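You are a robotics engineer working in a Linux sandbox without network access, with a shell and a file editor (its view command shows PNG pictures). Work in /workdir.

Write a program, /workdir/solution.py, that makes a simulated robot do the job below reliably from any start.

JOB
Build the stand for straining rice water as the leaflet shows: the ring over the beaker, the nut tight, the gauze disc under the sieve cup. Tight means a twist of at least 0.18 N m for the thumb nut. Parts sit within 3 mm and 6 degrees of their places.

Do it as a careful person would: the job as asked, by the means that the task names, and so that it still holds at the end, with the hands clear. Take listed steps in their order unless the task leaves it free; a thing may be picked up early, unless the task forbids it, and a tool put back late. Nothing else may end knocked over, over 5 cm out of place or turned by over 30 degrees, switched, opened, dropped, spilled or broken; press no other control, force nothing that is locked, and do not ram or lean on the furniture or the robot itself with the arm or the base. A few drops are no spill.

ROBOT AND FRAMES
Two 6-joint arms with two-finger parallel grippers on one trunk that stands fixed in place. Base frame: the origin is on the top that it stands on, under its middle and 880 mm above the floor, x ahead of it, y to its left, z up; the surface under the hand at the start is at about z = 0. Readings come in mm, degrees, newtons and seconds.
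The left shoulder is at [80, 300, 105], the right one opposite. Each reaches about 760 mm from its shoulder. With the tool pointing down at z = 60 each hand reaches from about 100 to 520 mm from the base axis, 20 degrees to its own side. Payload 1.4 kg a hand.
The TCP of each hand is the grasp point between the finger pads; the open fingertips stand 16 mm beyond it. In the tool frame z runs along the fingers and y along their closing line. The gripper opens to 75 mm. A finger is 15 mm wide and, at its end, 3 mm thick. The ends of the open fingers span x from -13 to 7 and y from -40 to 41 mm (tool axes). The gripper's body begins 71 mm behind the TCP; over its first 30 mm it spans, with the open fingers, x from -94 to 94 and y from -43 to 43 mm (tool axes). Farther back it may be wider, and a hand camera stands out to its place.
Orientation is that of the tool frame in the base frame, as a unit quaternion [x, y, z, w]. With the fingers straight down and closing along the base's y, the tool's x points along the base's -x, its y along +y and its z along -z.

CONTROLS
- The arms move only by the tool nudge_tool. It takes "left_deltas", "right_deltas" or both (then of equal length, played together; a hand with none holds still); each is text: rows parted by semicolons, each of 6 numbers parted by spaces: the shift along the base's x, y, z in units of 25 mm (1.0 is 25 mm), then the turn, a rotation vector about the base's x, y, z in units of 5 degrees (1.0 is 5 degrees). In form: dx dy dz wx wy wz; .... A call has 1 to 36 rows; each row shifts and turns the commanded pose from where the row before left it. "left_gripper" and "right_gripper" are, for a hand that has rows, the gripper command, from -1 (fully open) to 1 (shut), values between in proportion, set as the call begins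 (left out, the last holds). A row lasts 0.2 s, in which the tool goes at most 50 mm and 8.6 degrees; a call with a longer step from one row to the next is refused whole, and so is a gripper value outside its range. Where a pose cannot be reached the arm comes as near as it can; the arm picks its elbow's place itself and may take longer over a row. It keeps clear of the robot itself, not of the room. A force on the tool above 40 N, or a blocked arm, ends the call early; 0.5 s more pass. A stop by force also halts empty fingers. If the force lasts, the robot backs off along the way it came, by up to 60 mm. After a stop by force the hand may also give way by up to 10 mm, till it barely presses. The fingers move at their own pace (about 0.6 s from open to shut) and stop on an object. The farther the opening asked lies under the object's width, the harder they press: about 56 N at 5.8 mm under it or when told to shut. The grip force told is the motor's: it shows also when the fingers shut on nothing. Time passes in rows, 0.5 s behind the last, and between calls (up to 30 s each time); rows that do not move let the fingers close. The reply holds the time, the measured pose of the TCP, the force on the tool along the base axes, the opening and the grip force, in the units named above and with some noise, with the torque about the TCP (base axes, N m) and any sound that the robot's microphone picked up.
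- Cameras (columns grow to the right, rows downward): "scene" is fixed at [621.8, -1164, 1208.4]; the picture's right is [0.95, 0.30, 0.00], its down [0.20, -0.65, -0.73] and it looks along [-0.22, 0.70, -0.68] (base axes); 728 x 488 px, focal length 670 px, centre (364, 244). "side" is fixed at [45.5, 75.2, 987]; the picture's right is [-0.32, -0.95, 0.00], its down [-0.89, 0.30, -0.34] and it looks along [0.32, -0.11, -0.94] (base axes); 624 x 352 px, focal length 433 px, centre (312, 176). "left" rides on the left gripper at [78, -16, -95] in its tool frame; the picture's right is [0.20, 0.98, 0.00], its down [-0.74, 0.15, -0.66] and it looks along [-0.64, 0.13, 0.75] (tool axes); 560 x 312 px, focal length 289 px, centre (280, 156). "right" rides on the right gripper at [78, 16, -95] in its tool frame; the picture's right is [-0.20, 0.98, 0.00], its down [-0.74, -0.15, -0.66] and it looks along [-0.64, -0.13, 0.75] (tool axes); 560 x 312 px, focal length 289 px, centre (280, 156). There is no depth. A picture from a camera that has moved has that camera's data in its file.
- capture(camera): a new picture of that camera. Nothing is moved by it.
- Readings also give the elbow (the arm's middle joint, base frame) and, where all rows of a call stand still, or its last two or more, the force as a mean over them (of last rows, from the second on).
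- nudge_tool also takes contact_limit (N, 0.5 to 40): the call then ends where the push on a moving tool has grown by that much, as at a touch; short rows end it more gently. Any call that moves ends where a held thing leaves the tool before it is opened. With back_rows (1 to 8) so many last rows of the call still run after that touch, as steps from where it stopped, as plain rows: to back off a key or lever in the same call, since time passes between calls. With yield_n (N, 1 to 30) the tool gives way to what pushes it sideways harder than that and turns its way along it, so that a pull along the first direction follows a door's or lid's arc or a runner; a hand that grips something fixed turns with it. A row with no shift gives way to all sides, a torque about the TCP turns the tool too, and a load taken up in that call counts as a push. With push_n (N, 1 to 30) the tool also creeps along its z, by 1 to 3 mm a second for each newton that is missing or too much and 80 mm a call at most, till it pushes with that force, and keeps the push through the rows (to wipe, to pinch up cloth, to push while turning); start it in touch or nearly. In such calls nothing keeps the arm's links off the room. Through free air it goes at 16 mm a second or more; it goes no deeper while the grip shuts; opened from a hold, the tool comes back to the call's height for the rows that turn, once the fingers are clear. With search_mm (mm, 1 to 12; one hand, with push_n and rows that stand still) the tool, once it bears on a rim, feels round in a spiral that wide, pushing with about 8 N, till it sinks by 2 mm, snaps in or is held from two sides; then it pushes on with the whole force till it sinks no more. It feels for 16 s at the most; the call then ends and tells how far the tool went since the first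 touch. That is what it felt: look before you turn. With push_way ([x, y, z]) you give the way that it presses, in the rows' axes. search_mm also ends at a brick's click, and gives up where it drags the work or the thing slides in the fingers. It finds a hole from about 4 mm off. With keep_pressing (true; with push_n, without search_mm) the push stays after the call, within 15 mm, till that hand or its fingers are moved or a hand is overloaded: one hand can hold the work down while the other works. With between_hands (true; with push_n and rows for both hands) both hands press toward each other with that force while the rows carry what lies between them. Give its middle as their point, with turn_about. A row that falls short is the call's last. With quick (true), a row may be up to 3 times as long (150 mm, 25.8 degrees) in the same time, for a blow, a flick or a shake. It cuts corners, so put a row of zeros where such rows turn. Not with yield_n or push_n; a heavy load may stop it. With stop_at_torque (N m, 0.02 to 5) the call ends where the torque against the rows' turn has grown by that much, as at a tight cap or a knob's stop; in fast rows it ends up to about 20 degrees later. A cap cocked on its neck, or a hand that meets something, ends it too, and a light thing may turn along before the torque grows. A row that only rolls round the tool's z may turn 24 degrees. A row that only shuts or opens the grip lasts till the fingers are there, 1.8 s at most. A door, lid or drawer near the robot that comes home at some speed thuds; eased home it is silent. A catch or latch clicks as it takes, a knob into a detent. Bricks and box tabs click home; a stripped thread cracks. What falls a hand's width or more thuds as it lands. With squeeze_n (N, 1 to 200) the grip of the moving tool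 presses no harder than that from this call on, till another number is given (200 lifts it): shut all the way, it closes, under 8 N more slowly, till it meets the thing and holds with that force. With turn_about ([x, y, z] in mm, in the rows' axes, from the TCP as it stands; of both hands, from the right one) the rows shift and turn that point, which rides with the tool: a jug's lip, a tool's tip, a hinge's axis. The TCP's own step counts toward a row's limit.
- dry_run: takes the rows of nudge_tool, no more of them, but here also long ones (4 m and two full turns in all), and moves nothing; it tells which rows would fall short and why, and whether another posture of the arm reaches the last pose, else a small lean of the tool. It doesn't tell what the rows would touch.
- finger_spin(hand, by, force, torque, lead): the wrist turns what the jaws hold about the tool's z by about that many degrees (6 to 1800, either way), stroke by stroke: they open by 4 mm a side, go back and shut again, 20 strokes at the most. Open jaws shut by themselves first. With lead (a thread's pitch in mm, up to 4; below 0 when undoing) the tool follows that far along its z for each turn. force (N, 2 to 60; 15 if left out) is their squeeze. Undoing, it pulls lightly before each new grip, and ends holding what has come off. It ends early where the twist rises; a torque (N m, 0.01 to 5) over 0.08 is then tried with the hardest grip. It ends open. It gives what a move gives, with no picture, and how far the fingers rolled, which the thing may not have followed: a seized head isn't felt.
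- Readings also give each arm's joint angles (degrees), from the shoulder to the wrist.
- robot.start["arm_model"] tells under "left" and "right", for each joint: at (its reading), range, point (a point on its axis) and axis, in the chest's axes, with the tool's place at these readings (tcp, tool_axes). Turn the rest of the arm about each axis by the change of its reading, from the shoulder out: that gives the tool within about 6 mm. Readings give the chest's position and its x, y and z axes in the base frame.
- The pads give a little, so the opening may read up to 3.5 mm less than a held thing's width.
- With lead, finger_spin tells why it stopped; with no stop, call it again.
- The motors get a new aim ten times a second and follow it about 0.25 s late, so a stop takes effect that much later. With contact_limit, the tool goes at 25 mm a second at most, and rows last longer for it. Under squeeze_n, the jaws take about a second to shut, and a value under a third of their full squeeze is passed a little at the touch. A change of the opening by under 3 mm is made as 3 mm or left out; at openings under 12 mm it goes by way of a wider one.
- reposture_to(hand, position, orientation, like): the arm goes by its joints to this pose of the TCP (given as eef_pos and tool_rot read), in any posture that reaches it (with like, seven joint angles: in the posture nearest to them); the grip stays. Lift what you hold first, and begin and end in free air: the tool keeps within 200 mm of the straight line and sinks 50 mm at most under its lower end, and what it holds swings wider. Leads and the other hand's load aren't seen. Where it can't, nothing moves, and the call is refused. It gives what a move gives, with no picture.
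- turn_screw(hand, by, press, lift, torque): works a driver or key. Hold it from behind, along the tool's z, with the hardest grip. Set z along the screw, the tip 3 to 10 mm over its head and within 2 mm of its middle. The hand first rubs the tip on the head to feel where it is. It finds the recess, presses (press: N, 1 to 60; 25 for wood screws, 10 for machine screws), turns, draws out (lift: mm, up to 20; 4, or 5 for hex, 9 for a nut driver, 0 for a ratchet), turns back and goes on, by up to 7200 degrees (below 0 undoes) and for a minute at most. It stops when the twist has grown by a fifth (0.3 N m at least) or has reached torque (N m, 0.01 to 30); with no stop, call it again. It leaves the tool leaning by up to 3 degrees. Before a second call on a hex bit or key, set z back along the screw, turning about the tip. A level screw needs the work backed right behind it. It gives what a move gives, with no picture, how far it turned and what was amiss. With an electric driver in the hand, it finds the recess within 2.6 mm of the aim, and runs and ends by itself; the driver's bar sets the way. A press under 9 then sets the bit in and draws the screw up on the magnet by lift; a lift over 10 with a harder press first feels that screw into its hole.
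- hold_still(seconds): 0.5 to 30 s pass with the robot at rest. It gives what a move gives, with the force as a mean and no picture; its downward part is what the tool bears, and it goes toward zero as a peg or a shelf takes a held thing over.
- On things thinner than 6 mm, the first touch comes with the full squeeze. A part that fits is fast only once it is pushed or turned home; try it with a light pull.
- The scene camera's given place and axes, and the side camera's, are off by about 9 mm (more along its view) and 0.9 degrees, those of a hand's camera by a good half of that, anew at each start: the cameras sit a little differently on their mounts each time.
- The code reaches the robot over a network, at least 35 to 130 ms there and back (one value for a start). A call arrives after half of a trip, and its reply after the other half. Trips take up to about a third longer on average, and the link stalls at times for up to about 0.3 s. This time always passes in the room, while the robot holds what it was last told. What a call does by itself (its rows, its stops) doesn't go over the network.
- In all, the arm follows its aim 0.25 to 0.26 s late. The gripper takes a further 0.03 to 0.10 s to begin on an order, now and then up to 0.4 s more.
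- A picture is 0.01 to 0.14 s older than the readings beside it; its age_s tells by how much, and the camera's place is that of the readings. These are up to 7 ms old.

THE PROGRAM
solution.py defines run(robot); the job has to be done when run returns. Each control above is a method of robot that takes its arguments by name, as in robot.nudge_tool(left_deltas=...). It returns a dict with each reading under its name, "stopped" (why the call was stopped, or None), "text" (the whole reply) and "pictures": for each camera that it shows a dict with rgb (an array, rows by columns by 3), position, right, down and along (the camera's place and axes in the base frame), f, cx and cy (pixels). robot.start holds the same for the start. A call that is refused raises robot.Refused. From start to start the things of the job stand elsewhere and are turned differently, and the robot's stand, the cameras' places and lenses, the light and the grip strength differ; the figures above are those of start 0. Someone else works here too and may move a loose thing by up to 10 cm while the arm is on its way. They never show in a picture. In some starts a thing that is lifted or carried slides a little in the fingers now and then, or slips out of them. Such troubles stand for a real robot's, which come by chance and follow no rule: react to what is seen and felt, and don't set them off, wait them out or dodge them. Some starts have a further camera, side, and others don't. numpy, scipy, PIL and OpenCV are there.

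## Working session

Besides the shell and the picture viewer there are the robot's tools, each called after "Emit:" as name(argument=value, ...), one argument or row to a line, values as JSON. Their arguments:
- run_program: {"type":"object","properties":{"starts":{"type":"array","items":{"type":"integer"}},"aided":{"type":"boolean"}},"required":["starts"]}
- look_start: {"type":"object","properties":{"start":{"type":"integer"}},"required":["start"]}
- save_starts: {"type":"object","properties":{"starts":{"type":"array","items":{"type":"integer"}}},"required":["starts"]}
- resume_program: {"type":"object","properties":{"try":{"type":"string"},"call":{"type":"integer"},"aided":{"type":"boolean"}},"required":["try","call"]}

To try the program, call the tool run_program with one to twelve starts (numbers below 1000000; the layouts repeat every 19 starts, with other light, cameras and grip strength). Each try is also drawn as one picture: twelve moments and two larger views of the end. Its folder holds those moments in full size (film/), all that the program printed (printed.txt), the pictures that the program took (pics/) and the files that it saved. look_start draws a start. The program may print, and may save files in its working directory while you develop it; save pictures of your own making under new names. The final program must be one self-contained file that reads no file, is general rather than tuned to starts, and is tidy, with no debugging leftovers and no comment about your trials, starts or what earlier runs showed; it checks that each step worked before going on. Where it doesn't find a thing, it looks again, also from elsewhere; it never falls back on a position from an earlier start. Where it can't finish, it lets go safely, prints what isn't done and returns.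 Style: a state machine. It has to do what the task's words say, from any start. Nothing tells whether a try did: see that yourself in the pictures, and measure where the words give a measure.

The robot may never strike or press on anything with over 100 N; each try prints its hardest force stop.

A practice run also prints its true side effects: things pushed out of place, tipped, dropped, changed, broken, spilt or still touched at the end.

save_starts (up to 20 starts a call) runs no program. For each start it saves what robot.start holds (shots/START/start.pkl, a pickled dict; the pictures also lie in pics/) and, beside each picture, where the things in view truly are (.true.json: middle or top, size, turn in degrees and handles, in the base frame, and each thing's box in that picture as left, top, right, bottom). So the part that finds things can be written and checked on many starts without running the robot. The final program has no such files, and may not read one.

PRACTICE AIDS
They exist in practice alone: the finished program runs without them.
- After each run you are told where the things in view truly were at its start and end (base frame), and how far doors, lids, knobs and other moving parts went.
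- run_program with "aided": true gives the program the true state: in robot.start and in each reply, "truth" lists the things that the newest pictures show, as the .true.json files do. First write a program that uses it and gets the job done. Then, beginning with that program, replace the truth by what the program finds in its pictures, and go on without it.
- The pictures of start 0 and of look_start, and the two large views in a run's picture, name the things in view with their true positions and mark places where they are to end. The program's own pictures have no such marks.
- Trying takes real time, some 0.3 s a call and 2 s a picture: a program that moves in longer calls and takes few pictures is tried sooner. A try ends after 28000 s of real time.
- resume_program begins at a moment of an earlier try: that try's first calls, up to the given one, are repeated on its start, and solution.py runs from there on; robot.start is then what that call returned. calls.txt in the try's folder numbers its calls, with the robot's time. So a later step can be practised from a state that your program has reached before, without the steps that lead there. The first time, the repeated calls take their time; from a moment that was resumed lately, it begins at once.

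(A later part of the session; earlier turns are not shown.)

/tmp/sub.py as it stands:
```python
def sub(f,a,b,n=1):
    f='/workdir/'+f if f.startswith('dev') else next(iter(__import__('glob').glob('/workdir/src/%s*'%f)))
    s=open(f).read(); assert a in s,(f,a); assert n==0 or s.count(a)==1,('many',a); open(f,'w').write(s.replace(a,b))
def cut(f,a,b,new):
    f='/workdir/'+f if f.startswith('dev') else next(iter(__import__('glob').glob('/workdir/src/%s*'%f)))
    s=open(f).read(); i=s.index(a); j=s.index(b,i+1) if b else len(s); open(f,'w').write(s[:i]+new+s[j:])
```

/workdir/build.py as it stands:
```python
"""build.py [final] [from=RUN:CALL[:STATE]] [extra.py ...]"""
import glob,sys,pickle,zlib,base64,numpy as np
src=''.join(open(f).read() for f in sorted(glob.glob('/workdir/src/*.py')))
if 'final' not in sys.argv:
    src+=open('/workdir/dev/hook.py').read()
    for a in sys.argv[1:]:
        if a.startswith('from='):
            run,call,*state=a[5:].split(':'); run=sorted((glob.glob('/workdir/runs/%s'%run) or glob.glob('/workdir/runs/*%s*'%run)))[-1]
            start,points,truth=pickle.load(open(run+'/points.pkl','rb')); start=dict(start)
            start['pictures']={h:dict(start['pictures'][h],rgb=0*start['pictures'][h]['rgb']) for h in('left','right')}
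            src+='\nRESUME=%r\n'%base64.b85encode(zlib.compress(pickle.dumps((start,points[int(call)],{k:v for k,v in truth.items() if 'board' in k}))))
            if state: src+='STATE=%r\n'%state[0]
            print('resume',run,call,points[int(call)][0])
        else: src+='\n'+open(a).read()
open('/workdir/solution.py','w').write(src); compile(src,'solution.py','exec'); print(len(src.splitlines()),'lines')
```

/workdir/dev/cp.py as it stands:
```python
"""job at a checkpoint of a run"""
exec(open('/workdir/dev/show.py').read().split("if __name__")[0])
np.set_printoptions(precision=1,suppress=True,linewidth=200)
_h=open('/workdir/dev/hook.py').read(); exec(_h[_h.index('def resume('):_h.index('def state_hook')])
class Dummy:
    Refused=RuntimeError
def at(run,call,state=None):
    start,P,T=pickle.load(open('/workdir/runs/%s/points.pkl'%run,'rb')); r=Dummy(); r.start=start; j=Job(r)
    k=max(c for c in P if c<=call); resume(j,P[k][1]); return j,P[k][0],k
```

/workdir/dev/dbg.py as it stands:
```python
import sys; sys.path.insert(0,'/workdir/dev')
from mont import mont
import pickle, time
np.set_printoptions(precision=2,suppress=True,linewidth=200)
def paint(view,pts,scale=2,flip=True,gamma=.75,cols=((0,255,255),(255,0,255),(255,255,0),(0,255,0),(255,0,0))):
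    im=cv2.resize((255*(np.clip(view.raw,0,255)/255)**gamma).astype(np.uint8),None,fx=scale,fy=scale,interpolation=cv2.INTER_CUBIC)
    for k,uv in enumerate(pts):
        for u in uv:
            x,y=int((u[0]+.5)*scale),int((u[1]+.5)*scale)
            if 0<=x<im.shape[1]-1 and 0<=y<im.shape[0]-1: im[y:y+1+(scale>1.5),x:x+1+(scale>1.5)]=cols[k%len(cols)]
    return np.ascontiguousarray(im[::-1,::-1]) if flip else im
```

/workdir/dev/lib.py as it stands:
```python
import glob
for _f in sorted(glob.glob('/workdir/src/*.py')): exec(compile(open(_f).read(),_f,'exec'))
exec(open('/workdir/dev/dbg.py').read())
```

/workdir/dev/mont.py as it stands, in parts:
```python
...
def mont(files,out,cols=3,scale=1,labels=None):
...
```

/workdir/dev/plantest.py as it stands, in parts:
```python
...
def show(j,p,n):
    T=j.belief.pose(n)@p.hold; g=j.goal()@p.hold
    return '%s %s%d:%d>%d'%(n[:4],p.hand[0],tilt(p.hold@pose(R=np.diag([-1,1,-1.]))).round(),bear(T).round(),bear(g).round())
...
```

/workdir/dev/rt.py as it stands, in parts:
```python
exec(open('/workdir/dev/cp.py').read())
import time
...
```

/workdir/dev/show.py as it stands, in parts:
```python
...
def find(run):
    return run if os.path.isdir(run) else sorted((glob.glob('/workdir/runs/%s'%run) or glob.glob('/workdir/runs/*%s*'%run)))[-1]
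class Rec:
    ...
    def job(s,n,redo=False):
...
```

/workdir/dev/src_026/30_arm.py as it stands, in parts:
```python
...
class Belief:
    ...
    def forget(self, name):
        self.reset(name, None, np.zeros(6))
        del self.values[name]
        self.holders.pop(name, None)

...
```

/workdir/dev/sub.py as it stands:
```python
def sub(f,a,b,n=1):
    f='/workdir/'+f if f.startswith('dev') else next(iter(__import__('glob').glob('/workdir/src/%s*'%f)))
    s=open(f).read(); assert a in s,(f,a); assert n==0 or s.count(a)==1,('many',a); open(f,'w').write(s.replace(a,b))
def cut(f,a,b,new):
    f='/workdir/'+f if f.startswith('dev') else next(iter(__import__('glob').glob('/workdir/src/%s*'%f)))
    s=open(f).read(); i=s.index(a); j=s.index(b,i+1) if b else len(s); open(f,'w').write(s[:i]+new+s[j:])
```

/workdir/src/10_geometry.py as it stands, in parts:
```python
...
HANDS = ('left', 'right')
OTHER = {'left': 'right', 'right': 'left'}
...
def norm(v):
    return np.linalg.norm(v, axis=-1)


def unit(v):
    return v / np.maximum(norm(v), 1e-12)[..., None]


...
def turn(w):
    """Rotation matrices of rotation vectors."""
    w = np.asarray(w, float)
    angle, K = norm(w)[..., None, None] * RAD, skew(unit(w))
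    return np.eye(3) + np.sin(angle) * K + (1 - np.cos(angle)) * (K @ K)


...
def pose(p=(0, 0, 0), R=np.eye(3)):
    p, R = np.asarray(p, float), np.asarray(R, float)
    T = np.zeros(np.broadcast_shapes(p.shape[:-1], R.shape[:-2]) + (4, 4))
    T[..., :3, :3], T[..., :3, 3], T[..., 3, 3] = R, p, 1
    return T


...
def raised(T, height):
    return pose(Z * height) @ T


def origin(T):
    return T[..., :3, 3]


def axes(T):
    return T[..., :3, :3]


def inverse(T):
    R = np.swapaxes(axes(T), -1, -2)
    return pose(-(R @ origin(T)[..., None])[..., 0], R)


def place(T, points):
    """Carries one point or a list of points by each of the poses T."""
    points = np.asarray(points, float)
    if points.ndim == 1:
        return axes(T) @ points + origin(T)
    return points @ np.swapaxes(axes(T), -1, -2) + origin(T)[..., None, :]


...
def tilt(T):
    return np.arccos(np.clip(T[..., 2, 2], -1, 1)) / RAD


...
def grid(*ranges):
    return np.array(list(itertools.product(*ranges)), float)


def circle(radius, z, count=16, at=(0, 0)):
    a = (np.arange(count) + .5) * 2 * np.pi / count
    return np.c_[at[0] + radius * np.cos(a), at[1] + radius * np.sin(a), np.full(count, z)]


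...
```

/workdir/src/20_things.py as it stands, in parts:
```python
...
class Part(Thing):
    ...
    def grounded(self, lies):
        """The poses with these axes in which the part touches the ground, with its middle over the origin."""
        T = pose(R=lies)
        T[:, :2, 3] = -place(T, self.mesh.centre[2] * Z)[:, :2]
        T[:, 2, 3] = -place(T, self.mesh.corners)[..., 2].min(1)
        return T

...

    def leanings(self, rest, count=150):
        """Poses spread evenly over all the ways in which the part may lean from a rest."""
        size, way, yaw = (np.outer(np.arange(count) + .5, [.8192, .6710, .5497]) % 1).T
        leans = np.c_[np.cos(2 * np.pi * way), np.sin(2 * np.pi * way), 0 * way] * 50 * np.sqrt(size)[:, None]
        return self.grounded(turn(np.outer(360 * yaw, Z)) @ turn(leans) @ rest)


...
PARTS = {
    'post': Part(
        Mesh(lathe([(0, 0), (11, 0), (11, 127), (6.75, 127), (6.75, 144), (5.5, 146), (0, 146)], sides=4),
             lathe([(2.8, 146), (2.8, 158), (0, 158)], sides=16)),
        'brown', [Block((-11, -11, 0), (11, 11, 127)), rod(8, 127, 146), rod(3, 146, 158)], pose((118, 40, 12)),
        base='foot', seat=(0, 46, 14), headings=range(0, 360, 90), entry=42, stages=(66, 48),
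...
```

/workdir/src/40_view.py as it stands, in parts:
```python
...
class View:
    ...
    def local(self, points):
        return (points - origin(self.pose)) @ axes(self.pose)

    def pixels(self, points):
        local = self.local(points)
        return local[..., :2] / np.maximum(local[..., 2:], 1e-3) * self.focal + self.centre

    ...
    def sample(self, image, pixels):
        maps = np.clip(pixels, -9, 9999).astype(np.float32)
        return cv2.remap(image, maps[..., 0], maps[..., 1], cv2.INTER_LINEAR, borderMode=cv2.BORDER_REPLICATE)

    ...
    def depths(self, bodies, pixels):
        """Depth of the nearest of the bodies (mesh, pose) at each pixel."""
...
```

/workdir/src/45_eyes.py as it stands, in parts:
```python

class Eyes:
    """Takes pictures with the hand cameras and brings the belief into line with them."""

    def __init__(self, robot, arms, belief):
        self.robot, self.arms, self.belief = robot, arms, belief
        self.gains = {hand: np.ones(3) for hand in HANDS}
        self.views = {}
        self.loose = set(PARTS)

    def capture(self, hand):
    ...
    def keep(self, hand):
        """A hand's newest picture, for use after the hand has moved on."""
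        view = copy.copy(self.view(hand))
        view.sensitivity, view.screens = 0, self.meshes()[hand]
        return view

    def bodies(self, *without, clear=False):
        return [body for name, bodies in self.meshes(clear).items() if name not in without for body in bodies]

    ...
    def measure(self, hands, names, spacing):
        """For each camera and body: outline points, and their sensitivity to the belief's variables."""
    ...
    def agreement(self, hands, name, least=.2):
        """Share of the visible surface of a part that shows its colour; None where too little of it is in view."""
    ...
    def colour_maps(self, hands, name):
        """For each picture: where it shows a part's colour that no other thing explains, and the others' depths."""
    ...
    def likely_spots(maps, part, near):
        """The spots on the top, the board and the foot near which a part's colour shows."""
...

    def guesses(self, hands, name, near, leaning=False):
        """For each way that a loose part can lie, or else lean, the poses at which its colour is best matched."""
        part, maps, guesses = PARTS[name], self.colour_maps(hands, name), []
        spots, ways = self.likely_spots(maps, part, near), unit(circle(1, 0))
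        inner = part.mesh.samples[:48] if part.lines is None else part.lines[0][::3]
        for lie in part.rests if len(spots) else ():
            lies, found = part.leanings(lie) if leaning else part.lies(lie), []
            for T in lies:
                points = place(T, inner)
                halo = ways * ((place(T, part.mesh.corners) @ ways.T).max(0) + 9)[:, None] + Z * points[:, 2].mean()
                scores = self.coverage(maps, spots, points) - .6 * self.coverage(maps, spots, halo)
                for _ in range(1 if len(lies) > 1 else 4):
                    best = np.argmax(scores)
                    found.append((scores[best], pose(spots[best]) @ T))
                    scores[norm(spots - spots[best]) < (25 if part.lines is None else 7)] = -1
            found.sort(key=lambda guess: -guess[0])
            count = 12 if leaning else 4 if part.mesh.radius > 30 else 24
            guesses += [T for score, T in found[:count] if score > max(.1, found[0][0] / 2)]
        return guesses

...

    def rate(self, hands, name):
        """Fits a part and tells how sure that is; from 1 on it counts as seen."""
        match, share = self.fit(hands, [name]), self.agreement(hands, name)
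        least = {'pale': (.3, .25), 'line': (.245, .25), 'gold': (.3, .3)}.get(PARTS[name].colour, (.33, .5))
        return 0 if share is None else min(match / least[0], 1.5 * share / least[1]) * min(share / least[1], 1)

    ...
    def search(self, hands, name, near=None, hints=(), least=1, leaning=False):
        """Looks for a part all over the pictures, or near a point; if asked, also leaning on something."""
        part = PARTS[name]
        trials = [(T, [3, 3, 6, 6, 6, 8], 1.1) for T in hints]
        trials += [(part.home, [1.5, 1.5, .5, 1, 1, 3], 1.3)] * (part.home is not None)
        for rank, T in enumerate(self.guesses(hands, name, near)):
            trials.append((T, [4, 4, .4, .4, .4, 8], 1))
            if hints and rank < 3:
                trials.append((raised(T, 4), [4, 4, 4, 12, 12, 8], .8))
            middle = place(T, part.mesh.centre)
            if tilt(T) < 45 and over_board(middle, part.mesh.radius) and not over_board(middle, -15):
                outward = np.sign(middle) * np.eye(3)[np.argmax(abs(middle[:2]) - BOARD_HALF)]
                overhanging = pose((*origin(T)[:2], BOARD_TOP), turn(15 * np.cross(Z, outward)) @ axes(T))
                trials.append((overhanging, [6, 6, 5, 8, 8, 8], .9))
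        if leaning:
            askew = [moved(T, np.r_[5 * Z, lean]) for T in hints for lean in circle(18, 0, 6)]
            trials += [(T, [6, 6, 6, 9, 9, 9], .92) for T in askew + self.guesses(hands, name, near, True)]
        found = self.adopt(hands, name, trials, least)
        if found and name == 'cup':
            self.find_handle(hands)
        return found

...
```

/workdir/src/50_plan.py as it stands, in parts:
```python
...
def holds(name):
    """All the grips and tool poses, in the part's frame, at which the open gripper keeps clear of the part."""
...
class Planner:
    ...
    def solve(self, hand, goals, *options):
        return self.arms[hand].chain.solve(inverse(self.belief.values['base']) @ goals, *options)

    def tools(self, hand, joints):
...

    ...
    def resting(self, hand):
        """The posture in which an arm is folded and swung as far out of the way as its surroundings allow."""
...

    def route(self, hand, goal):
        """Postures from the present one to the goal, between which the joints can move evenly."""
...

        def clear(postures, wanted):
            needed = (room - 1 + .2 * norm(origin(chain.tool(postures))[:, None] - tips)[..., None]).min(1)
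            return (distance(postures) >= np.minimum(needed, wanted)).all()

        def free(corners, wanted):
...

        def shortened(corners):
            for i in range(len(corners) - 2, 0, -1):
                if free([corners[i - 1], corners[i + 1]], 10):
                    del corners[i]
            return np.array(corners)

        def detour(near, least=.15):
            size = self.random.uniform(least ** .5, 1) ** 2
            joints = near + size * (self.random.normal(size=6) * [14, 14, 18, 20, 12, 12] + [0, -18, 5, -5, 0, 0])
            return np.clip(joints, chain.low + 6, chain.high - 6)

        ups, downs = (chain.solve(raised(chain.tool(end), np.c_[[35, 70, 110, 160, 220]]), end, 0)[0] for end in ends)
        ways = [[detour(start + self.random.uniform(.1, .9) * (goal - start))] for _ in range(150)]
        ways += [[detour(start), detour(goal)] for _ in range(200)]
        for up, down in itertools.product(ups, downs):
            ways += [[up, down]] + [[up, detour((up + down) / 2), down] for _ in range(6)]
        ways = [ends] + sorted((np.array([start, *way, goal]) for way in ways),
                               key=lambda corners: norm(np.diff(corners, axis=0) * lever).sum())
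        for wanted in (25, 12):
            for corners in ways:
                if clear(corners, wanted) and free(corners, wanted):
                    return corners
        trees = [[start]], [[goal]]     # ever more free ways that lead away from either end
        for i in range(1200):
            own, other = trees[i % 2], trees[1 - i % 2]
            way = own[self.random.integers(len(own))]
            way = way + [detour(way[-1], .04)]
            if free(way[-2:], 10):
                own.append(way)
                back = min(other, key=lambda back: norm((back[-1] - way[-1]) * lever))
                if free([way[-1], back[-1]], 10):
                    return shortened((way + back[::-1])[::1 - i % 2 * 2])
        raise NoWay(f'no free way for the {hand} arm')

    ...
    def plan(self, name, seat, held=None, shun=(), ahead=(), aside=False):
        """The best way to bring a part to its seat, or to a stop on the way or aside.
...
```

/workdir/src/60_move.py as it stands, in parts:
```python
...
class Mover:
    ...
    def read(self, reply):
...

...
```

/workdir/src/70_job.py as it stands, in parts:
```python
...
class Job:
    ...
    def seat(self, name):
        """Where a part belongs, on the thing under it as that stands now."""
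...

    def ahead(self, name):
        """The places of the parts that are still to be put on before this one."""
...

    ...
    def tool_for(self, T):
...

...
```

```bash
cd /workdir && cat src/40_view.py | sed -n 1,165p
```

```text
# ---------------------------------------------------------------------------------------------------- pictures

# hue, its spread, and the saturations between which a pixel comes to count as that colour
HUES = {'crimson': (345, 12, .3, .45), 'green': (132, 20, .25, .4), 'yellow': (57, 9, .28, .42),
        'brown': (23, 8, .28, .42), 'gold': (41, 9, .38, .52), 'wood': (32, 9, .18, .3), 'slate': (208, 20, .08, .15)}
FAR = 9999


class View:
    """One picture, with its camera's pose in the board's frame."""

    def __init__(self, picture, balance=(1, 1, 1)):
        self.raw = cv2.GaussianBlur(picture['rgb'].astype(np.float32), (0, 0), .6)
        self.size = np.array(self.raw.shape[1::-1])
        self.focal, self.centre = picture['f'], np.array([picture['cx'], picture['cy']]) - .5
        frame = np.array([picture['right'], picture['down'], picture['along']]).T
        self.pose = pose(picture['position'], Rotation.from_matrix(frame).as_matrix())
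        self.sensitivity, self.screens = 0, []      # screens hid things when the picture was taken
        self.balance(balance)

    def balance(self, gains):
        self.image, self.tints = self.raw * np.float32(gains), {}
        self.hsv = cv2.cvtColor(self.image / 255, cv2.COLOR_RGB2HSV)

    def tint(self, colour):
        """How well each pixel fits a colour, from 0 to 1."""
        if colour not in self.tints:
            hue, saturation, value = cv2.split(self.hsv)
            if colour in HUES:
                middle, spread, low, high = HUES[colour]
                fit = ramp(abs(wrap(hue - middle)), 2.2 * spread, spread) * ramp(saturation, low, high)
                fit *= ramp(value, .18, .28) if colour == 'slate' else ramp(value, .05, .1)
            elif colour == 'pale':
                fit = ramp(saturation, .2, .12) * (1 - self.tint('slate')) * ramp(value, .22, .36)
            elif colour == 'clear':
                fit = np.full_like(value, .6)
            elif colour == 'dark':
                fit = ramp(saturation, .35, .2) * ramp(value, .55, .35)
            else:
                blue = self.image[..., 2] - self.image[..., 0]
                dent = cv2.morphologyEx(self.image[..., 0], cv2.MORPH_BLACKHAT, np.ones((5, 5), np.uint8))
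                fit = ramp(dent / (self.image[..., 0] + dent + 15), .025, .11) * ramp(blue / (value * 255 + 10), .1, .25)
            self.tints[colour] = fit.astype(np.float32)
        return self.tints[colour]

    def local(self, points):
        return (points - origin(self.pose)) @ axes(self.pose)

    def pixels(self, points):
        local = self.local(points)
        return local[..., :2] / np.maximum(local[..., 2:], 1e-3) * self.focal + self.centre

    def holds(self, pixels, margin=3):
        return ((pixels > margin) & (pixels < self.size - 1 - margin)).all(-1)

    def sample(self, image, pixels):
        maps = np.clip(pixels, -9, 9999).astype(np.float32)
        return cv2.remap(image, maps[..., 0], maps[..., 1], cv2.INTER_LINEAR, borderMode=cv2.BORDER_REPLICATE)

    def may_show(self, mesh, T):
        local = self.local(place(T, mesh.centre))
        slope = self.size / 2 / self.focal
        return ((abs(local[:2]) - slope * local[2]) / np.hypot(1, slope) < mesh.radius).all()

    def depths(self, bodies, pixels):
        """Depth of the nearest of the bodies (mesh, pose) at each pixel."""
        rays = np.c_[(pixels - self.centre) / self.focal, np.ones(len(pixels))]
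        nearest = np.full(len(rays), np.inf)
        for mesh, T in bodies + self.screens:
            if not self.may_show(mesh, T):
                continue
            M = inverse(self.pose) @ T
            quads, normals = place(M, mesh.corners)[mesh.quads], mesh.normals @ axes(M).T
            offsets = (normals * place(M, mesh.middles)).sum(1)
            front = (offsets < 0) & (quads[..., 2].max(1) > 5)
            if not front.any():
                continue
            quads, normals, offsets = quads[front], normals[front], offsets[front]
            flat = quads[..., :2] / np.maximum(quads[..., 2:], 1e-3)
            low, high = flat.min(1), flat.max(1)
            near = np.flatnonzero(((rays[:, :2] >= low.min(0)) & (rays[:, :2] <= high.max(0))).all(1))
            u, v = rays[near, :1], rays[near, 1:2]
            i, j = np.nonzero((u >= low[:, 0]) & (u <= high[:, 0]) & (v >= low[:, 1]) & (v <= high[:, 1]))
            i = near[i]
            inside = ((np.cross(quads, np.roll(quads, -1, 1))[j] * rays[i, None]).sum(2) <= 1e-9).all(1)
            i, j = i[inside], j[inside]
            np.minimum.at(nearest, i, offsets[j] / np.minimum((normals[j] * rays[i]).sum(1), -1e-9))
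        return nearest

    def depth_map(self, bodies):
        """Coarse picture of the bodies' depths."""
        depths = self.depths(bodies, grid(range(2, self.size[1], 4), range(2, self.size[0], 4))[:, ::-1])
        return np.float32(np.minimum(depths, FAR)).reshape(self.size[1] // 4, -1).repeat(4, 0).repeat(4, 1)

    def trace(self, starts, ends, outer, bodies, spacing):
        """Evenly spaced visible points on edges: their places, pixels, picture normals and silhouette flags."""
        reach = norm((starts + ends) / 2 - origin(self.pose))
        lengths = np.minimum(norm(self.pixels(starts) - self.pixels(ends)),
                             1.5 * self.focal * norm(starts - ends) / reach)
        total = np.r_[0, np.cumsum(lengths)]
        marks = np.arange(spacing / 2, total[-1], spacing)
        edge = np.searchsorted(total, marks) - 1
        along = (ends - starts)[edge]
        points = starts[edge] + along * ((marks - total[edge]) / lengths[edge])[:, None]
        pixels, depth = self.pixels(points), self.local(points)[:, 2]
        normals = unit(self.pixels(points + 1e-3 * along) - pixels)[:, ::-1] * [1, -1]
        keep = np.flatnonzero((depth > 20) & self.holds(pixels))
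        probes = pixels[keep] + .15 * normals[keep] * outer[edge[keep], None]
        keep = keep[self.depths(bodies, probes) > depth[keep] - 1]
        return points[keep], pixels[keep], normals[keep], outer[edge[keep]]

    def profiles(self, image, pixels, normals, offsets):
        tangents = normals[:, ::-1] * [-1, 1]
        lines = pixels[:, None] + offsets[:, None] * normals[:, None]
        return sum(self.sample(image, lines + shift * tangents[:, None]) for shift in (-1.2, 0, 1.2)) / 3

    def matches(self, pixels, normals, outer, colour, reach):
        """Offsets along the normals at which the picture shows a fitting edge or line, and their weights."""
        offsets = np.arange(-reach - 3, reach + 3.1, .5)
        if colour == 'line':
            red = self.profiles(self.image[..., 0], pixels, normals, offsets)
            strength = np.minimum(red[:, :-8], red[:, 8:]) - red[:, 4:-4]
            strength = 200 * np.maximum(strength, 0) / (red[:, 4:-4] + 40)
            weight = self.profiles(self.tint('line'), pixels, normals, offsets)[:, 4:-4] * .8 + .2
        else:
            rgb = self.profiles(self.image, pixels, normals, offsets)
            strength = norm(rgb[:, 5:-3] - rgb[:, 3:-5])
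            tint = self.profiles(self.tint(colour), pixels, normals, offsets)
            inside, outside = tint[:, :-8], tint[:, 8:]
            weight = np.where(outer[:, None], (.25 + .75 * inside) * (1 - .4 * outside),
                              .1 + .6 * np.maximum(inside, outside))
        left, middle, right = strength[:, :-2], strength[:, 1:-1], strength[:, 2:]
        shift = .25 * (left - right) / np.minimum(left - 2 * middle + right, -1e-6)
        score = ((middle > left) & (middle >= right)) * weight[:, 1:-1] * middle ** 2 / (middle ** 2 + 64)
        best = np.argsort(-score, 1)[:, :int(min(8, 2 + reach / 4))]
        return np.take_along_axis(offsets[5:-5] + np.clip(shift, -1, 1), best, 1), np.take_along_axis(score, best, 1)

    def slopes(self, points, normals):
        """How far the points move along their picture normals for a twist of their body."""
        local = self.local(points)
        push = np.c_[normals, -(normals * local[:, :2]).sum(1) / local[:, 2]] * (self.focal / local[:, 2:])
        push = push @ axes(self.pose).T
        return np.c_[push, np.cross(points, push)]


def robust_fit(slopes, offsets, weights, mean, starts, scales, gain=.15):
    """Linear fit to ambiguous matches under a unit normal prior, from many starts: solution and information."""
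    size = len(mean)
    x = mean + np.random.default_rng(0).normal(size=(starts, size))
    x[0] = 0
    products = (slopes[:, :, None] * slopes[:, None]).reshape(len(slopes), -1)
    for scale in scales:
        misses = offsets - (x @ slopes.T)[..., None]
        fits = weights * np.exp(-.5 * (misses / scale) ** 2)
        total = fits.sum(2)
        trust = total / (total + .2) * gain / scale ** 2
        pull = (trust * (fits * misses).sum(2) / (total + 1e-9)) @ slopes + mean - x
        information = (trust @ products).reshape(-1, size, size) + np.eye(size)
        x = x + np.linalg.solve(information, pull[..., None])[..., 0]
    misses = offsets - (x @ slopes.T)[..., None]
    fits = (weights * np.exp(-.5 * (misses / max(scales[-1], 1)) ** 2)).max(2)
    best = np.argmax(2 * gain * fits.sum(1) - .5 * ((x - mean) ** 2).sum(1))
    return x[best], information[best]
```

```bash
cd /workdir && export OMP_NUM_THREADS=1 OPENBLAS_NUM_THREADS=1 && python3 dev/show.py 028_start40 plain 236 241 246 251
```

```text
(no output)
```

View /workdir/v/a.png

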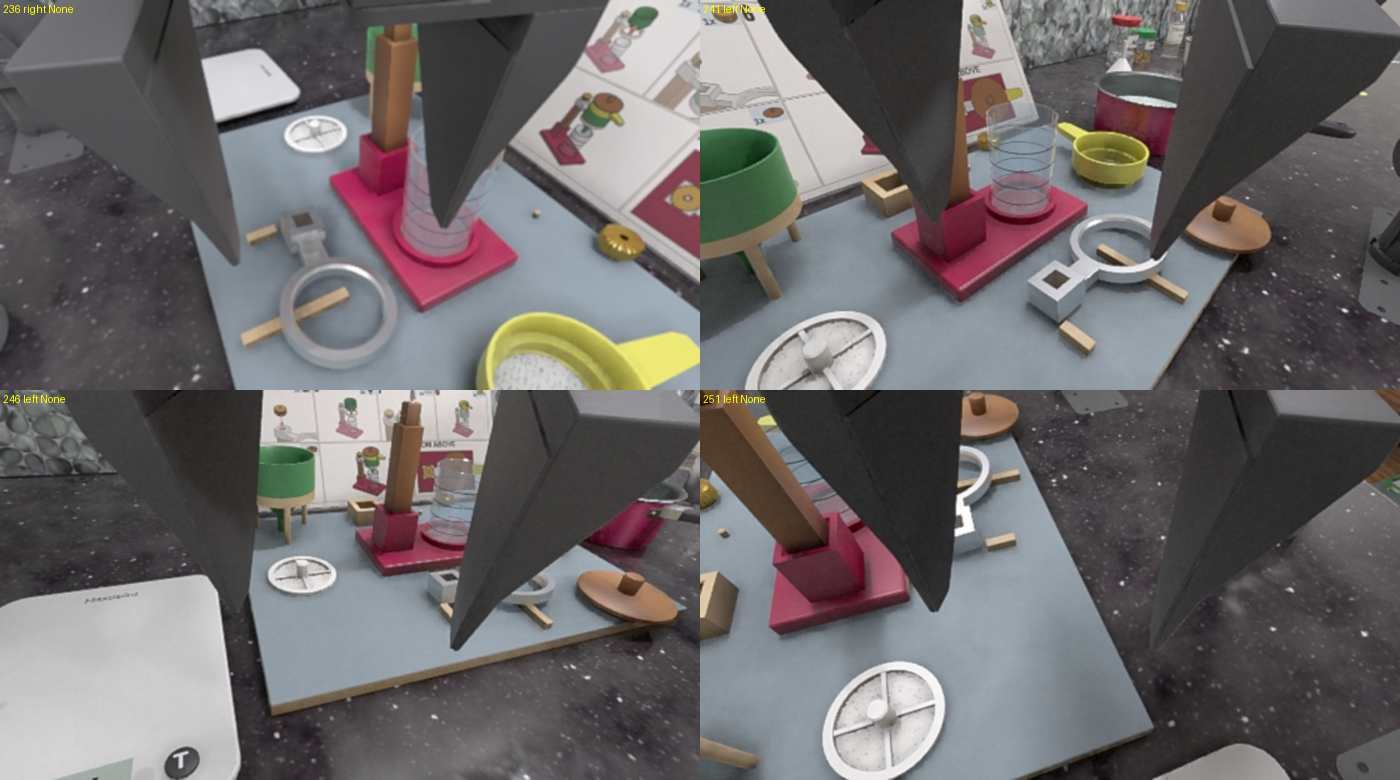

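```bash
cd /workdir && export OMP_NUM_THREADS=1 OPENBLAS_NUM_THREADS=1 && cat > /tmp/e.py <<'EOF'
exec(open('/workdir/dev/sub.py').read())
cut('50',"        def shortened(corners):","        def detour(",'''        def shortened(corners, wanted):
            for _ in range(60 * (len(corners) > 2)):
                marks = np.sort(self.random.uniform(-.2, len(corners) - .8, 2)).clip(0, len(corners) - 1)
                cut = [np.array([np.interp(mark, range(len(corners)), column) for column in corners.T]) for mark in marks]
                shorter = np.array([*corners[:int(np.ceil(marks[0]))], *cut, *corners[int(marks[1]) + 1:]])
                if length(shorter) < length(corners) - 8 and free(cut, wanted):
                    corners = shorter
            return corners

''')
sub('50',"""        def clear(postures, wanted):""","""        def length(corners):
            return norm(np.diff(corners, axis=0) * lever).sum()

        def clear(postures, wanted):""")
sub('50',"""        ways = [ends] + sorted((np.array([start, *way, goal]) for way in ways),
                               key=lambda corners: norm(np.diff(corners, axis=0) * lever).sum())
""","""        ways = [ends] + sorted((np.array([start, *way, goal]) for way in ways), key=length)
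""")
sub('50',"""                    return corners
        trees""","""                    return shortened(corners, wanted + 5)
        trees""")
sub('50',"return shortened((way + back[::-1])[::1 - i % 2 * 2])","return shortened(np.array(way + back[::-1])[::1 - i % 2 * 2], 15)")
EOF
python3 /tmp/e.py; python3 build.py; cat > dev/rt2.py <<'EOF'
exec(open('/workdir/dev/cp.py').read())
import time
for run in sys.argv[1:]:
  P=pickle.load(open('/workdir/runs/%s/points.pkl'%run,'rb'))[1]; out=[]
  for call in [c for c in P if P[c][0]=='carry']:
    j,st,k=at(run,call); n=j.name; h=j.plan.hand; part=PARTS[n]
    j.plan=p=j.planner.plan(n,j.seat(n),replace(j.plan,hold=inverse(j.belief.values[n])),(),j.ahead(n),False)
    j.arms[OTHER[h]].reading=j.planner.resting(OTHER[h]).copy()
    goal=j.tool_for(raised(j.goal(),30 if p.stop is not None else PARTS[n].stages[0])); q,m=j.planner.solve(h,goal)
    t=time.time(); c=j.planner.route(h,q); path=np.vstack([np.linspace(a,b,20) for a,b in zip(c,c[1:])]); xyz=origin(j.planner.tools(h,path))
    out.append('%s n%d len %.0f/%.0f top +%.0f %.0fs'%(n,len(c),norm(np.diff(xyz,axis=0)).sum(),norm(xyz[-1]-xyz[0]),xyz[:,2].max()-max(xyz[0,2],xyz[-1,2]),time.time()-t))
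  print(run,' | '.join(out))
EOF
python3 dev/rt2.py 027_start2 027_start22 028_start40
```

```text
2372 lines
027_start2 post n3 len 144/107 top +32 0s | beaker n6 len 277/196 top +23 2s | ring n5 len 303/197 top +22 1s | nut n4 len 297/254 top +17 1s | cone n3 len 270/226 top +35 1s | disc n6 len 388/257 top +46 1s | disc n4 len 343/239 top +9 9s | cup n8 len 611/288 top +184 10s | cup n6 len 362/249 top +25 2s | lid n3 len 371/279 top +37 1s
027_start22 post n3 len 126/109 top +8 0s | beaker n6 len 288/213 top +27 2s | ring n3 len 286/197 top +38 1s | nut n4 len 283/238 top +23 1s | cone n3 len 264/221 top +34 0s | disc n6 len 362/252 top +41 2s | disc n6 len 346/263 top +34 3s | cup n2 len 30/30 top +0 0s | cup n6 len 346/238 top +46 11s | lid n3 len 401/304 top +37 1s
028_start40 post n3 len 144/106 top +31 0s | post n3 len 99/76 top +11 0s | beaker n6 len 278/198 top +23 2s | beaker n4 len 416/312 top +119 8s | beaker n7 len 392/204 top +125 4s | ring n4 len 236/200 top +15 1s
```

```bash
cd /workdir && export OMP_NUM_THREADS=1 OPENBLAS_NUM_THREADS=1 && grep -n "class Mesh" -A42 src/10_geometry.py; cat dev/lib.py | head -30
```

```text
172:class Mesh:
173-    """Quad mesh that gives a thing's outline in a picture and tells what it hides."""
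174-
175-    def __init__(self, *solids):
176-        corners, quads, edges = [], [], []
177-        for solid in solids:
178-            rows, sides = solid.shape[:2]
179-            v = sum(map(len, corners)) + np.arange(rows * sides).reshape(rows, sides)
180-            q = sum(map(len, quads)) + np.arange((rows - 1) * sides).reshape(rows - 1, sides)
181-            w = np.roll(v, -1, 1)
182-            corners.append(solid.reshape(-1, 3))
183-            quads.append(np.stack([v[:-1], w[:-1], w[1:], v[1:]], -1).reshape(-1, 4))
184-            edges.append(np.stack([v[1:-1], w[1:-1], q[:-1], q[1:]], -1).reshape(-1, 4))
185-            edges.append(np.stack([v[:-1], v[1:], q, np.roll(q, 1, 1)], -1).reshape(-1, 4))
186-        self.corners, self.quads, self.edges = np.vstack(corners), np.vstack(quads), np.vstack(edges)
187-        c = self.corners[self.quads]
188-        cross = np.cross(c[:, 2] - c[:, 0], c[:, 3] - c[:, 1])
189-        self.normals, self.middles = unit(cross), c.mean(1)
190-        self.sharp = (self.normals[self.edges[:, 2]] * self.normals[self.edges[:, 3]]).sum(1) < .88
191-        self.centre = (self.corners.min(0) + self.corners.max(0)) / 2
192-        self.radius = norm(self.corners - self.centre).max()
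193-        rng = np.random.default_rng(0)
194-        picked = rng.choice(len(c), 96, p=norm(cross) / norm(cross).sum())
195-        self.samples = (c[picked] * rng.dirichlet(np.ones(4) / 2, 96)[..., None]).sum(1)
196-
197-    def outline(self, eye):
198-        """Ends of the silhouette and crease edges seen from eye, and which of them are silhouettes."""
199-        front = ((eye - self.middles) * self.normals).sum(1) > 0
200-        a, b = front[self.edges[:, 2]], front[self.edges[:, 3]]
201-        use = (a != b) | (a & b & self.sharp)
202-        ends = np.where(a[use, None], self.edges[use, :2], self.edges[use, 1::-1])
203-        return self.corners[ends[:, 0]], self.corners[ends[:, 1]], (a != b)[use]
204-
205-
206-@dataclass
207-class Block:
208-    """Box for collision checks."""
209-    low: tuple
210-    high: tuple
211-
212-    def distance(self, points):
213-        d = np.maximum(np.subtract(self.low, points), points - self.high)
214-        return norm(np.maximum(d, 0)) + np.minimum(d.max(-1), 0)
import glob
for _f in sorted(glob.glob('/workdir/src/*.py')): exec(compile(open(_f).read(),_f,'exec'))
exec(open('/workdir/dev/dbg.py').read())
```

```bash
cd /workdir && export OMP_NUM_THREADS=1 OPENBLAS_NUM_THREADS=1 && grep -n "def shortened" src/50_plan.py && rm -rf dev/src_028 && cp -r src dev/src_028 && cat > dev/lost.py <<'EOF'
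"""lost.py [RUN...]: replays the search for dropped parts on the first pictures that showed their place"""
exec(open('/workdir/dev/show.py').read().split("if __name__")[0])
import re,time
np.set_printoptions(precision=1,suppress=True,linewidth=200)
TN={'post':'square post','cone':'filter cone','lid':'sieve lid','nut':'thumb nut','disc':'gauze disc','ring':'ring arm','cup':'sieve cup','beaker':'measuring beaker'}
def cases(run):
    log=open(find(run)+'/log.txt').read().splitlines(); R=None
    for i,l in enumerate(log):
        if ' DROP ' in l or 'left the tool' in l:
            call=int(l.split()[0]); name=next(re.search(r"== recover \['(\w+)",m)[1] for m in log[i:] if '== recover' in m)
            end=next((int(m.split()[0]) for m in log[i:] if '== grasp' in m),10**6); R=R or Rec(run)
            hand='left' if 'left_deltas' in R.calls[call][1] else 'right'
            snaps=[n for n in R.snaps if call<n['call']<=end]; true=None; kept=[]; j=None
            for n in snaps:
                t=n['truth'].get(TN[name])
                if t and t['call']>call: true=t; B=np.array(n['truth']['strainer parts board']['centre'])*[1,1,0]; break
            if not true: continue
            c=np.array(true['centre'])-B
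            for n in snaps[:10]:
                k=R.job(n)
                if name in k.belief: k.belief.forget(name)
                v=k.eyes.keep(n['hands'][0]); px=v.pixels(c[None])
                if v.holds(px,25)[0] and v.depths(k.eyes.bodies(name,'board',*HANDS),px)[0]>v.local(c)[2]-10: kept.append(v); j=k
                if len(kept)==VIEWS: break
            if j: yield run,call,name,j,kept,np.array(R.calls[call][2][hand+'_eef_pos'])-B,c,true['tilt']
VIEWS=int(os.environ.get('VIEWS',2))
def score(j,name,c,t):
    if name not in j.belief: return 'NONE'
    T=j.belief.pose(name); e=norm(place(T,PARTS[name].mesh.centre)-c)
    return ('ok ' if e<5 and abs(tilt(T)-t)<8 else 'BAD')+' e%.0f t%.0f'%(e,tilt(T))
if __name__=='__main__':
    for run in sys.argv[1:]:
        for run,call,name,j,kept,near,c,t in cases(run):
            if os.environ.get('ONLY',name)!=name: continue
            t0=time.time(); j.eyes.search(kept,name,near,[j.seat(name)],leaning=True)
            print(run,call,name,'views',len(kept),'true',c,t,'=>',score(j,name,c,t),'%.0fs'%(time.time()-t0),flush=True)
EOF
(python3 dev/lost.py 028_start38 028_start40 028_start43 028_start45 028_start50 > /tmp/a.txt 2>&1 &) ; python3 dev/lost.py 028_start56 027_start2 027_start22 027_start9 026_start37 023_start18 024_start9 > /tmp/b.txt 2>&1; sleep 20; cat /tmp/a.txt /tmp/b.txt
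```

```text
140:        def shortened(corners, wanted):
028_start38 25 post views 2 true [128.  43.  45.] 90 => BAD e21 t93 9s
028_start40 31 post views 2 true [84. 55. 91.] 0 => ok  e0 t0 12s
028_start40 110 beaker views 2 true [  83. -112.   39.] 88 => ok  e1 t88 14s
028_start40 224 ring views 2 true [-72. -23.  26.] 7 => ok  e0 t7 6s
028_start43 27 post views 2 true [-57.  45.  63.] 105 => NONE 16s
028_start56 30 post views 2 true [ 32. 110.  35.] 92 => BAD e26 t86 13s
027_start2 591 disc views 2 true [ 20. 129.  21.] 0 => ok  e1 t0 5s
027_start2 759 lid views 2 true [-112. -152.   28.] 0 => ok  e1 t0 4s
027_start22 487 disc views 2 true [  0. 161.  21.] 0 => ok  e0 t0 6s
027_start9 133 ring views 1 true [-63.  93.  26.] 7 => NONE 2s
026_start37 99 beaker views 2 true [-66.  19.  52.] 66 => NONE 10s
024_start9 478 disc views 1 true [-36. 131.  21.] 0 => ok  e0 t0 2s
```

```bash
cd /workdir && export OMP_NUM_THREADS=1 OPENBLAS_NUM_THREADS=1 && cat /tmp/a.txt | tail -2; cat > /tmp/e.py <<'EOF'
exec(open('/workdir/dev/sub.py').read())
cut('45',"    def guesses(self, hands, name, near, leaning=False):","    def rate(self, hands, name):",'''    def relief(self, name):
        """Gives a function that tells how high the other things stand under points, leaving out what overhangs."""
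        bodies = self.bodies(name, *HANDS, clear=True)
        quads = np.vstack([place(T, mesh.corners)[mesh.quads] for mesh, T in bodies if T[2, 3] < 80])
        heights = np.zeros((400, 400), np.float32)
        for quad in quads[np.argsort(quads[..., 2].mean(1))]:
            cv2.fillConvexPoly(heights, np.int32(quad[:, 1::-1] / 2 + 200), quad[:, 2].mean())
        return lambda points: heights[tuple(np.moveaxis(np.int32(points[..., :2] / 2 + 200).clip(0, 399), -1, 0))]

    def standing_out(self, maps, part, T, spots):
        """How much more a part's colour shows on it than round it, for a pose that is shifted to each of the spots."""
        inner, ways = place(T, part.mesh.samples[:48] if part.lines is None else part.lines[0][::3]), unit(circle(1, 0))
        halo = ways * ((place(T, part.mesh.corners) @ ways.T).max(0) + 9)[:, None] + Z * inner[:, 2].mean()
        return self.coverage(maps, spots, inner) - .6 * self.coverage(maps, spots, halo)

    def guesses(self, hands, name, near):
        """For each way that a loose part can lie, the poses at which its colour is best matched."""
        part, maps, guesses = PARTS[name], self.colour_maps(hands, name), []
        spots = self.likely_spots(maps, part, near)
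        for lies in map(part.lies, part.rests) if len(spots) else ():
            found = []
            for T in lies:
                scores = self.standing_out(maps, part, T, spots)
                for _ in range(1 if len(lies) > 1 else 4):
                    best = np.argmax(scores)
                    found.append((scores[best], pose(spots[best]) @ T))
                    scores[norm(spots - spots[best]) < (25 if part.lines is None else 7)] = -1
            guesses += foremost(found, 4 if part.mesh.radius > 30 else 24)
        return guesses

    def tumbles(self, hands, name, near):
        """For each rest, the best matched poses in which a fallen part leans from it or lies on other things."""
        part, maps, guesses = PARTS[name], self.colour_maps(hands, name), []
        spots, ground = self.likely_spots(maps, part, near)[::3] * [1, 1, 0], self.relief(name)

        def best(T, spots):
            points = place(T, part.mesh.samples)
            spots = spots + (ground(spots[:, None] + points) - points[:, 2]).max(1)[:, None] * Z
            scores = self.standing_out(maps, part, T, spots)
            return scores.max(), spots[np.argmax(scores)], T

        for rest in part.rests if len(spots) else ():
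            found = []
            for top in sorted((best(T, spots) for T in part.leanings(rest)), key=lambda guess: -guess[0])[:12]:
                for size in (12, 6):
                    steps = top[1] * [1, 1, 0] + size * grid((-.6, -.3, 0, .3, .6), (-.6, -.3, 0, .3, .6), [0])
                    leans = part.grounded(turn(size * np.vstack([np.eye(3), -np.eye(3), 0 * Z])) @ axes(top[2]))
                    top = max((best(T, steps) for T in leans), key=lambda guess: guess[0])
                found.append((top[0], pose(top[1]) @ top[2]))
            guesses += foremost(found, 8)
        return guesses

    @staticmethod
    def coverage(maps, spots, points):
        hits, seen = 0, len(points) / 4
        points = spots[:, None] + points
        for view, tint, depth in maps:
            pixels = view.pixels(points)
            visible = view.holds(pixels) & (view.sample(depth, pixels) > view.local(points)[..., 2] - 10)
            hits, seen = hits + (view.sample(tint, pixels) * visible).sum(1), seen + visible.sum(1)
        return hits / seen

''')
sub('45',"self.guesses(hands, name, near, True)]","self.tumbles(hands, name, near)]")
sub('45',"""
class Eyes:""",'''
def foremost(found, count):
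    """The poses with the best scores, from pairs of both."""
    found = sorted(found, key=lambda guess: -guess[0])
    return [T for score, T in found[:count] if score > max(.1, found[0][0] / 2)]


class Eyes:''')
sub('20',"def leanings(self, rest, count=150):","def leanings(self, rest, count=300):")
sub('20',"* 50 * np.sqrt(size)[:, None]","* 50 * size[:, None]")
EOF
python3 /tmp/e.py; cat > dev/lostall.sh <<'EOF'
export OMP_NUM_THREADS=1 OPENBLAS_NUM_THREADS=1
echo "$@" | tr ' ' '\n' | xargs -P2 -n1 python3 /workdir/dev/lost.py 2>&1 | sort
EOF
sh dev/lostall.sh 028_start38 028_start40 028_start43 028_start45 028_start50 028_start56 027_start2 027_start22 027_start9 026_start37
```

```text
028_start45 23 post views 2 true [109. 104.  23.] 90 => ok  e1 t90 14s
028_start50 31 post views 2 true [-55.  56.  64.] 105 => BAD e29 t74 16s
026_start37 99 beaker views 2 true [-66.  19.  52.] 66 => NONE 8s
027_start2 591 disc views 2 true [ 20. 129.  21.] 0 => ok  e1 t0 3s
027_start2 759 lid views 2 true [-112. -152.   28.] 0 => ok  e1 t0 3s
027_start22 487 disc views 2 true [  0. 161.  21.] 0 => ok  e0 t0 4s
027_start9 133 ring views 1 true [-63.  93.  26.] 7 => BAD e143 t62 2s
028_start38 25 post views 2 true [128.  43.  45.] 90 => BAD e12 t92 9s
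028_start40 110 beaker views 2 true [  83. -112.   39.] 88 => ok  e1 t88 11s
028_start40 224 ring views 2 true [-72. -23.  26.] 7 => ok  e0 t7 5s
028_start40 31 post views 2 true [84. 55. 91.] 0 => ok  e0 t0 11s
028_start43 27 post views 2 true [-57.  45.  63.] 105 => BAD e27 t105 17s
028_start45 23 post views 2 true [109. 104.  23.] 90 => ok  e1 t90 11s
028_start50 31 post views 2 true [-55.  56.  64.] 105 => ok  e1 t105 13s
028_start56 30 post views 2 true [ 32. 110.  35.] 92 => ok  e1 t92 10s
```

```bash
cd /workdir && export OMP_NUM_THREADS=1 OPENBLAS_NUM_THREADS=1 && cat > dev/lostv.py <<'EOF'
"""lostv.py RUN:CALL...: pictures and the trials of a lost-part search"""
exec(open('/workdir/dev/lost.py').read().split("if __name__")[0])
ims,labs=[],[]
for a in sys.argv[1:]:
  for run,call,name,j,kept,near,c,t in cases(a.split(':')[0]):
    if str(call)!=a.split(':')[1]: continue
    TR=[]; old=Eyes.rate
    def rate(s,h,n):
        T0=s.belief.pose(n); r=old(s,h,n); T=s.belief.pose(n); L=sum(len(x[2]) for x in s.measure(h,[n],4)) if r>.8 else 0
        TR.append((r*L**.6,r,s.agreement(h,n) or 0,L,norm(place(T,PARTS[n].mesh.centre)-c),tilt(T),norm(place(T0,PARTS[n].mesh.centre)-c),tilt(T0))); return r
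    Eyes.rate=rate; j.eyes.search(kept,name,near,[j.seat(name)],leaning=True); Eyes.rate=old
    print(a,name,t); [print('  score %.1f r%.2f share %.2f L%d e%.0f t%.0f from e%.0f t%.0f'%x) for x in sorted(TR,reverse=True)[:4]+sorted(TR,key=lambda x:x[4])[:2]]
    for v in kept[:2]:
        ims.append(paint(v,[x[1][0] for x in j.eyes.measure([v],[name],4)] if name in j.belief else [],1.15)); labs.append(a)
mont(ims,'/workdir/v/a.png',2,1,labs)
EOF
python3 dev/lostv.py 028_start38:25 028_start43:27 026_start37:99
```

```text
Traceback (most recent call last):
  File "/workdir/dev/lostv.py", line 2, in <module>
    exec(open('/workdir/dev/lost.py').read().split("if __name__")[0])
    ~~~~^^^^^^^^^^^^^^^^^^^^^^^^^^^^^^^^^^^^^^^^^^^^^^^^^^^^^^^^^^^^^
  File "<string>", line 2
    exec(open('/workdir/dev/show.py').read().split("
                                                   ^
SyntaxError: unterminated string literal (detected at line 2)
```

View /workdir/v/a.png

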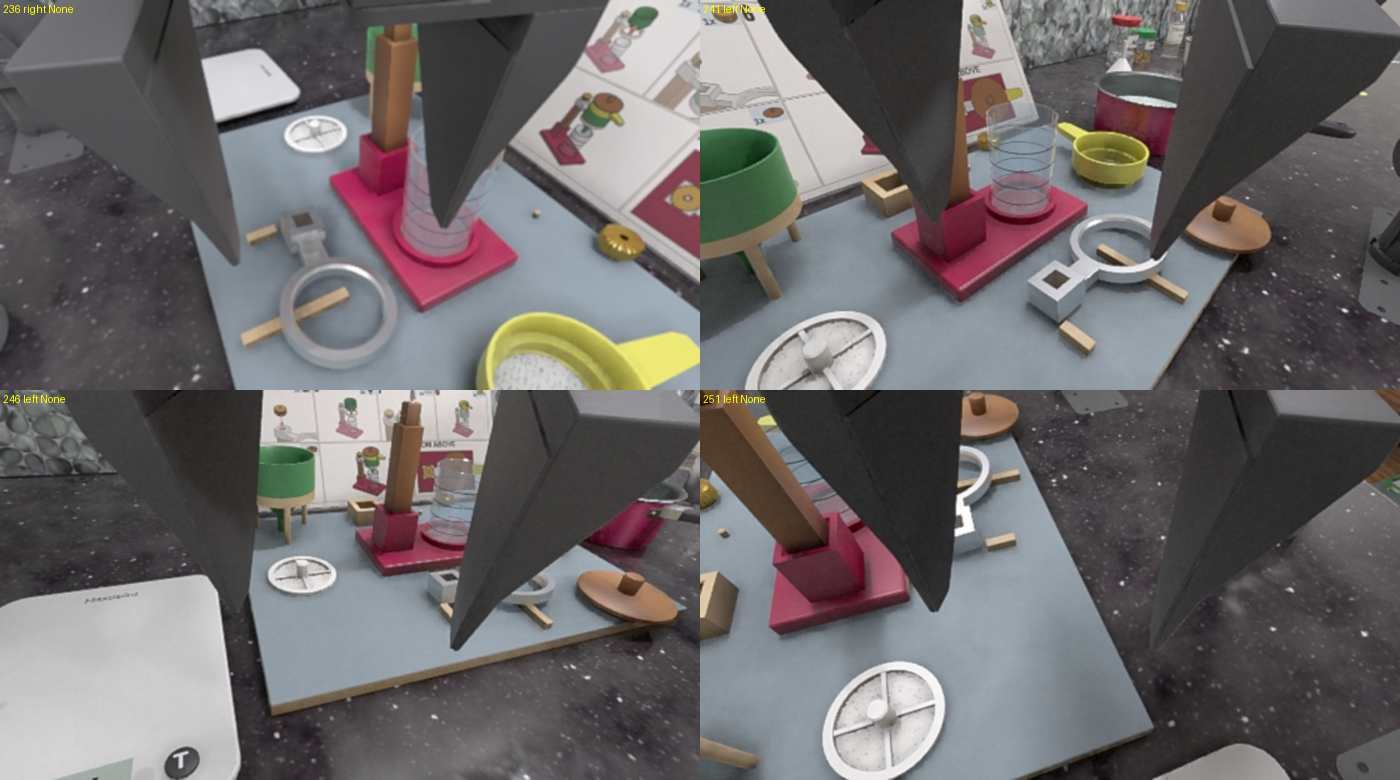

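```bash
cd /workdir && export OMP_NUM_THREADS=1 OPENBLAS_NUM_THREADS=1 && sed -i '2s/.*/exec(open("\/workdir\/dev\/lost.py").read().rsplit("if __name__",1)[0])/' dev/lostv.py && python3 dev/lostv.py 028_start38:25 028_start43:27 026_start37:99
```

```text
028_start38:25 post 90
  score 24.0 r1.52 share 0.79 L100 e12 t92 from e17 t94
  score 16.3 r1.06 share 0.75 L95 e25 t99 from e25 t104
  score 13.9 r0.90 share 0.75 L97 e23 t97 from e21 t102
  score 13.8 r0.88 share 0.73 L98 e14 t98 from e15 t102
  score 0.0 r0.57 share 0.70 L0 e9 t79 from e8 t77
  score 0.0 r0.64 share 0.72 L0 e11 t81 from e12 t79
028_start43:27 post 105
  score 33.6 r1.48 share 0.91 L182 e27 t105 from e25 t101
  score 33.3 r1.47 share 0.92 L181 e31 t105 from e32 t108
  score 33.1 r1.46 share 0.91 L182 e28 t105 from e27 t100
  score 28.0 r1.27 share 0.76 L174 e31 t75 from e29 t77
  score 19.1 r0.90 share 0.73 L162 e19 t74 from e16 t81
  score 33.6 r1.48 share 0.91 L182 e27 t105 from e25 t101
026_start37:99 beaker 66
  score 0.0 r0.04 share 0.04 L0 e24 t88 from e26 t88
  score 0.0 r0.04 share 0.04 L0 e17 t66 from e19 t77
  score 0.0 r0.03 share 0.03 L0 e24 t85 from e24 t88
  score 0.0 r0.02 share 0.03 L0 e28 t59 from e29 t54
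  score 0.0 r0.00 share -0.00 L0 e8 t85 from e12 t88
  score 0.0 r0.02 share -0.03 L0 e11 t18 from e14 t17
```

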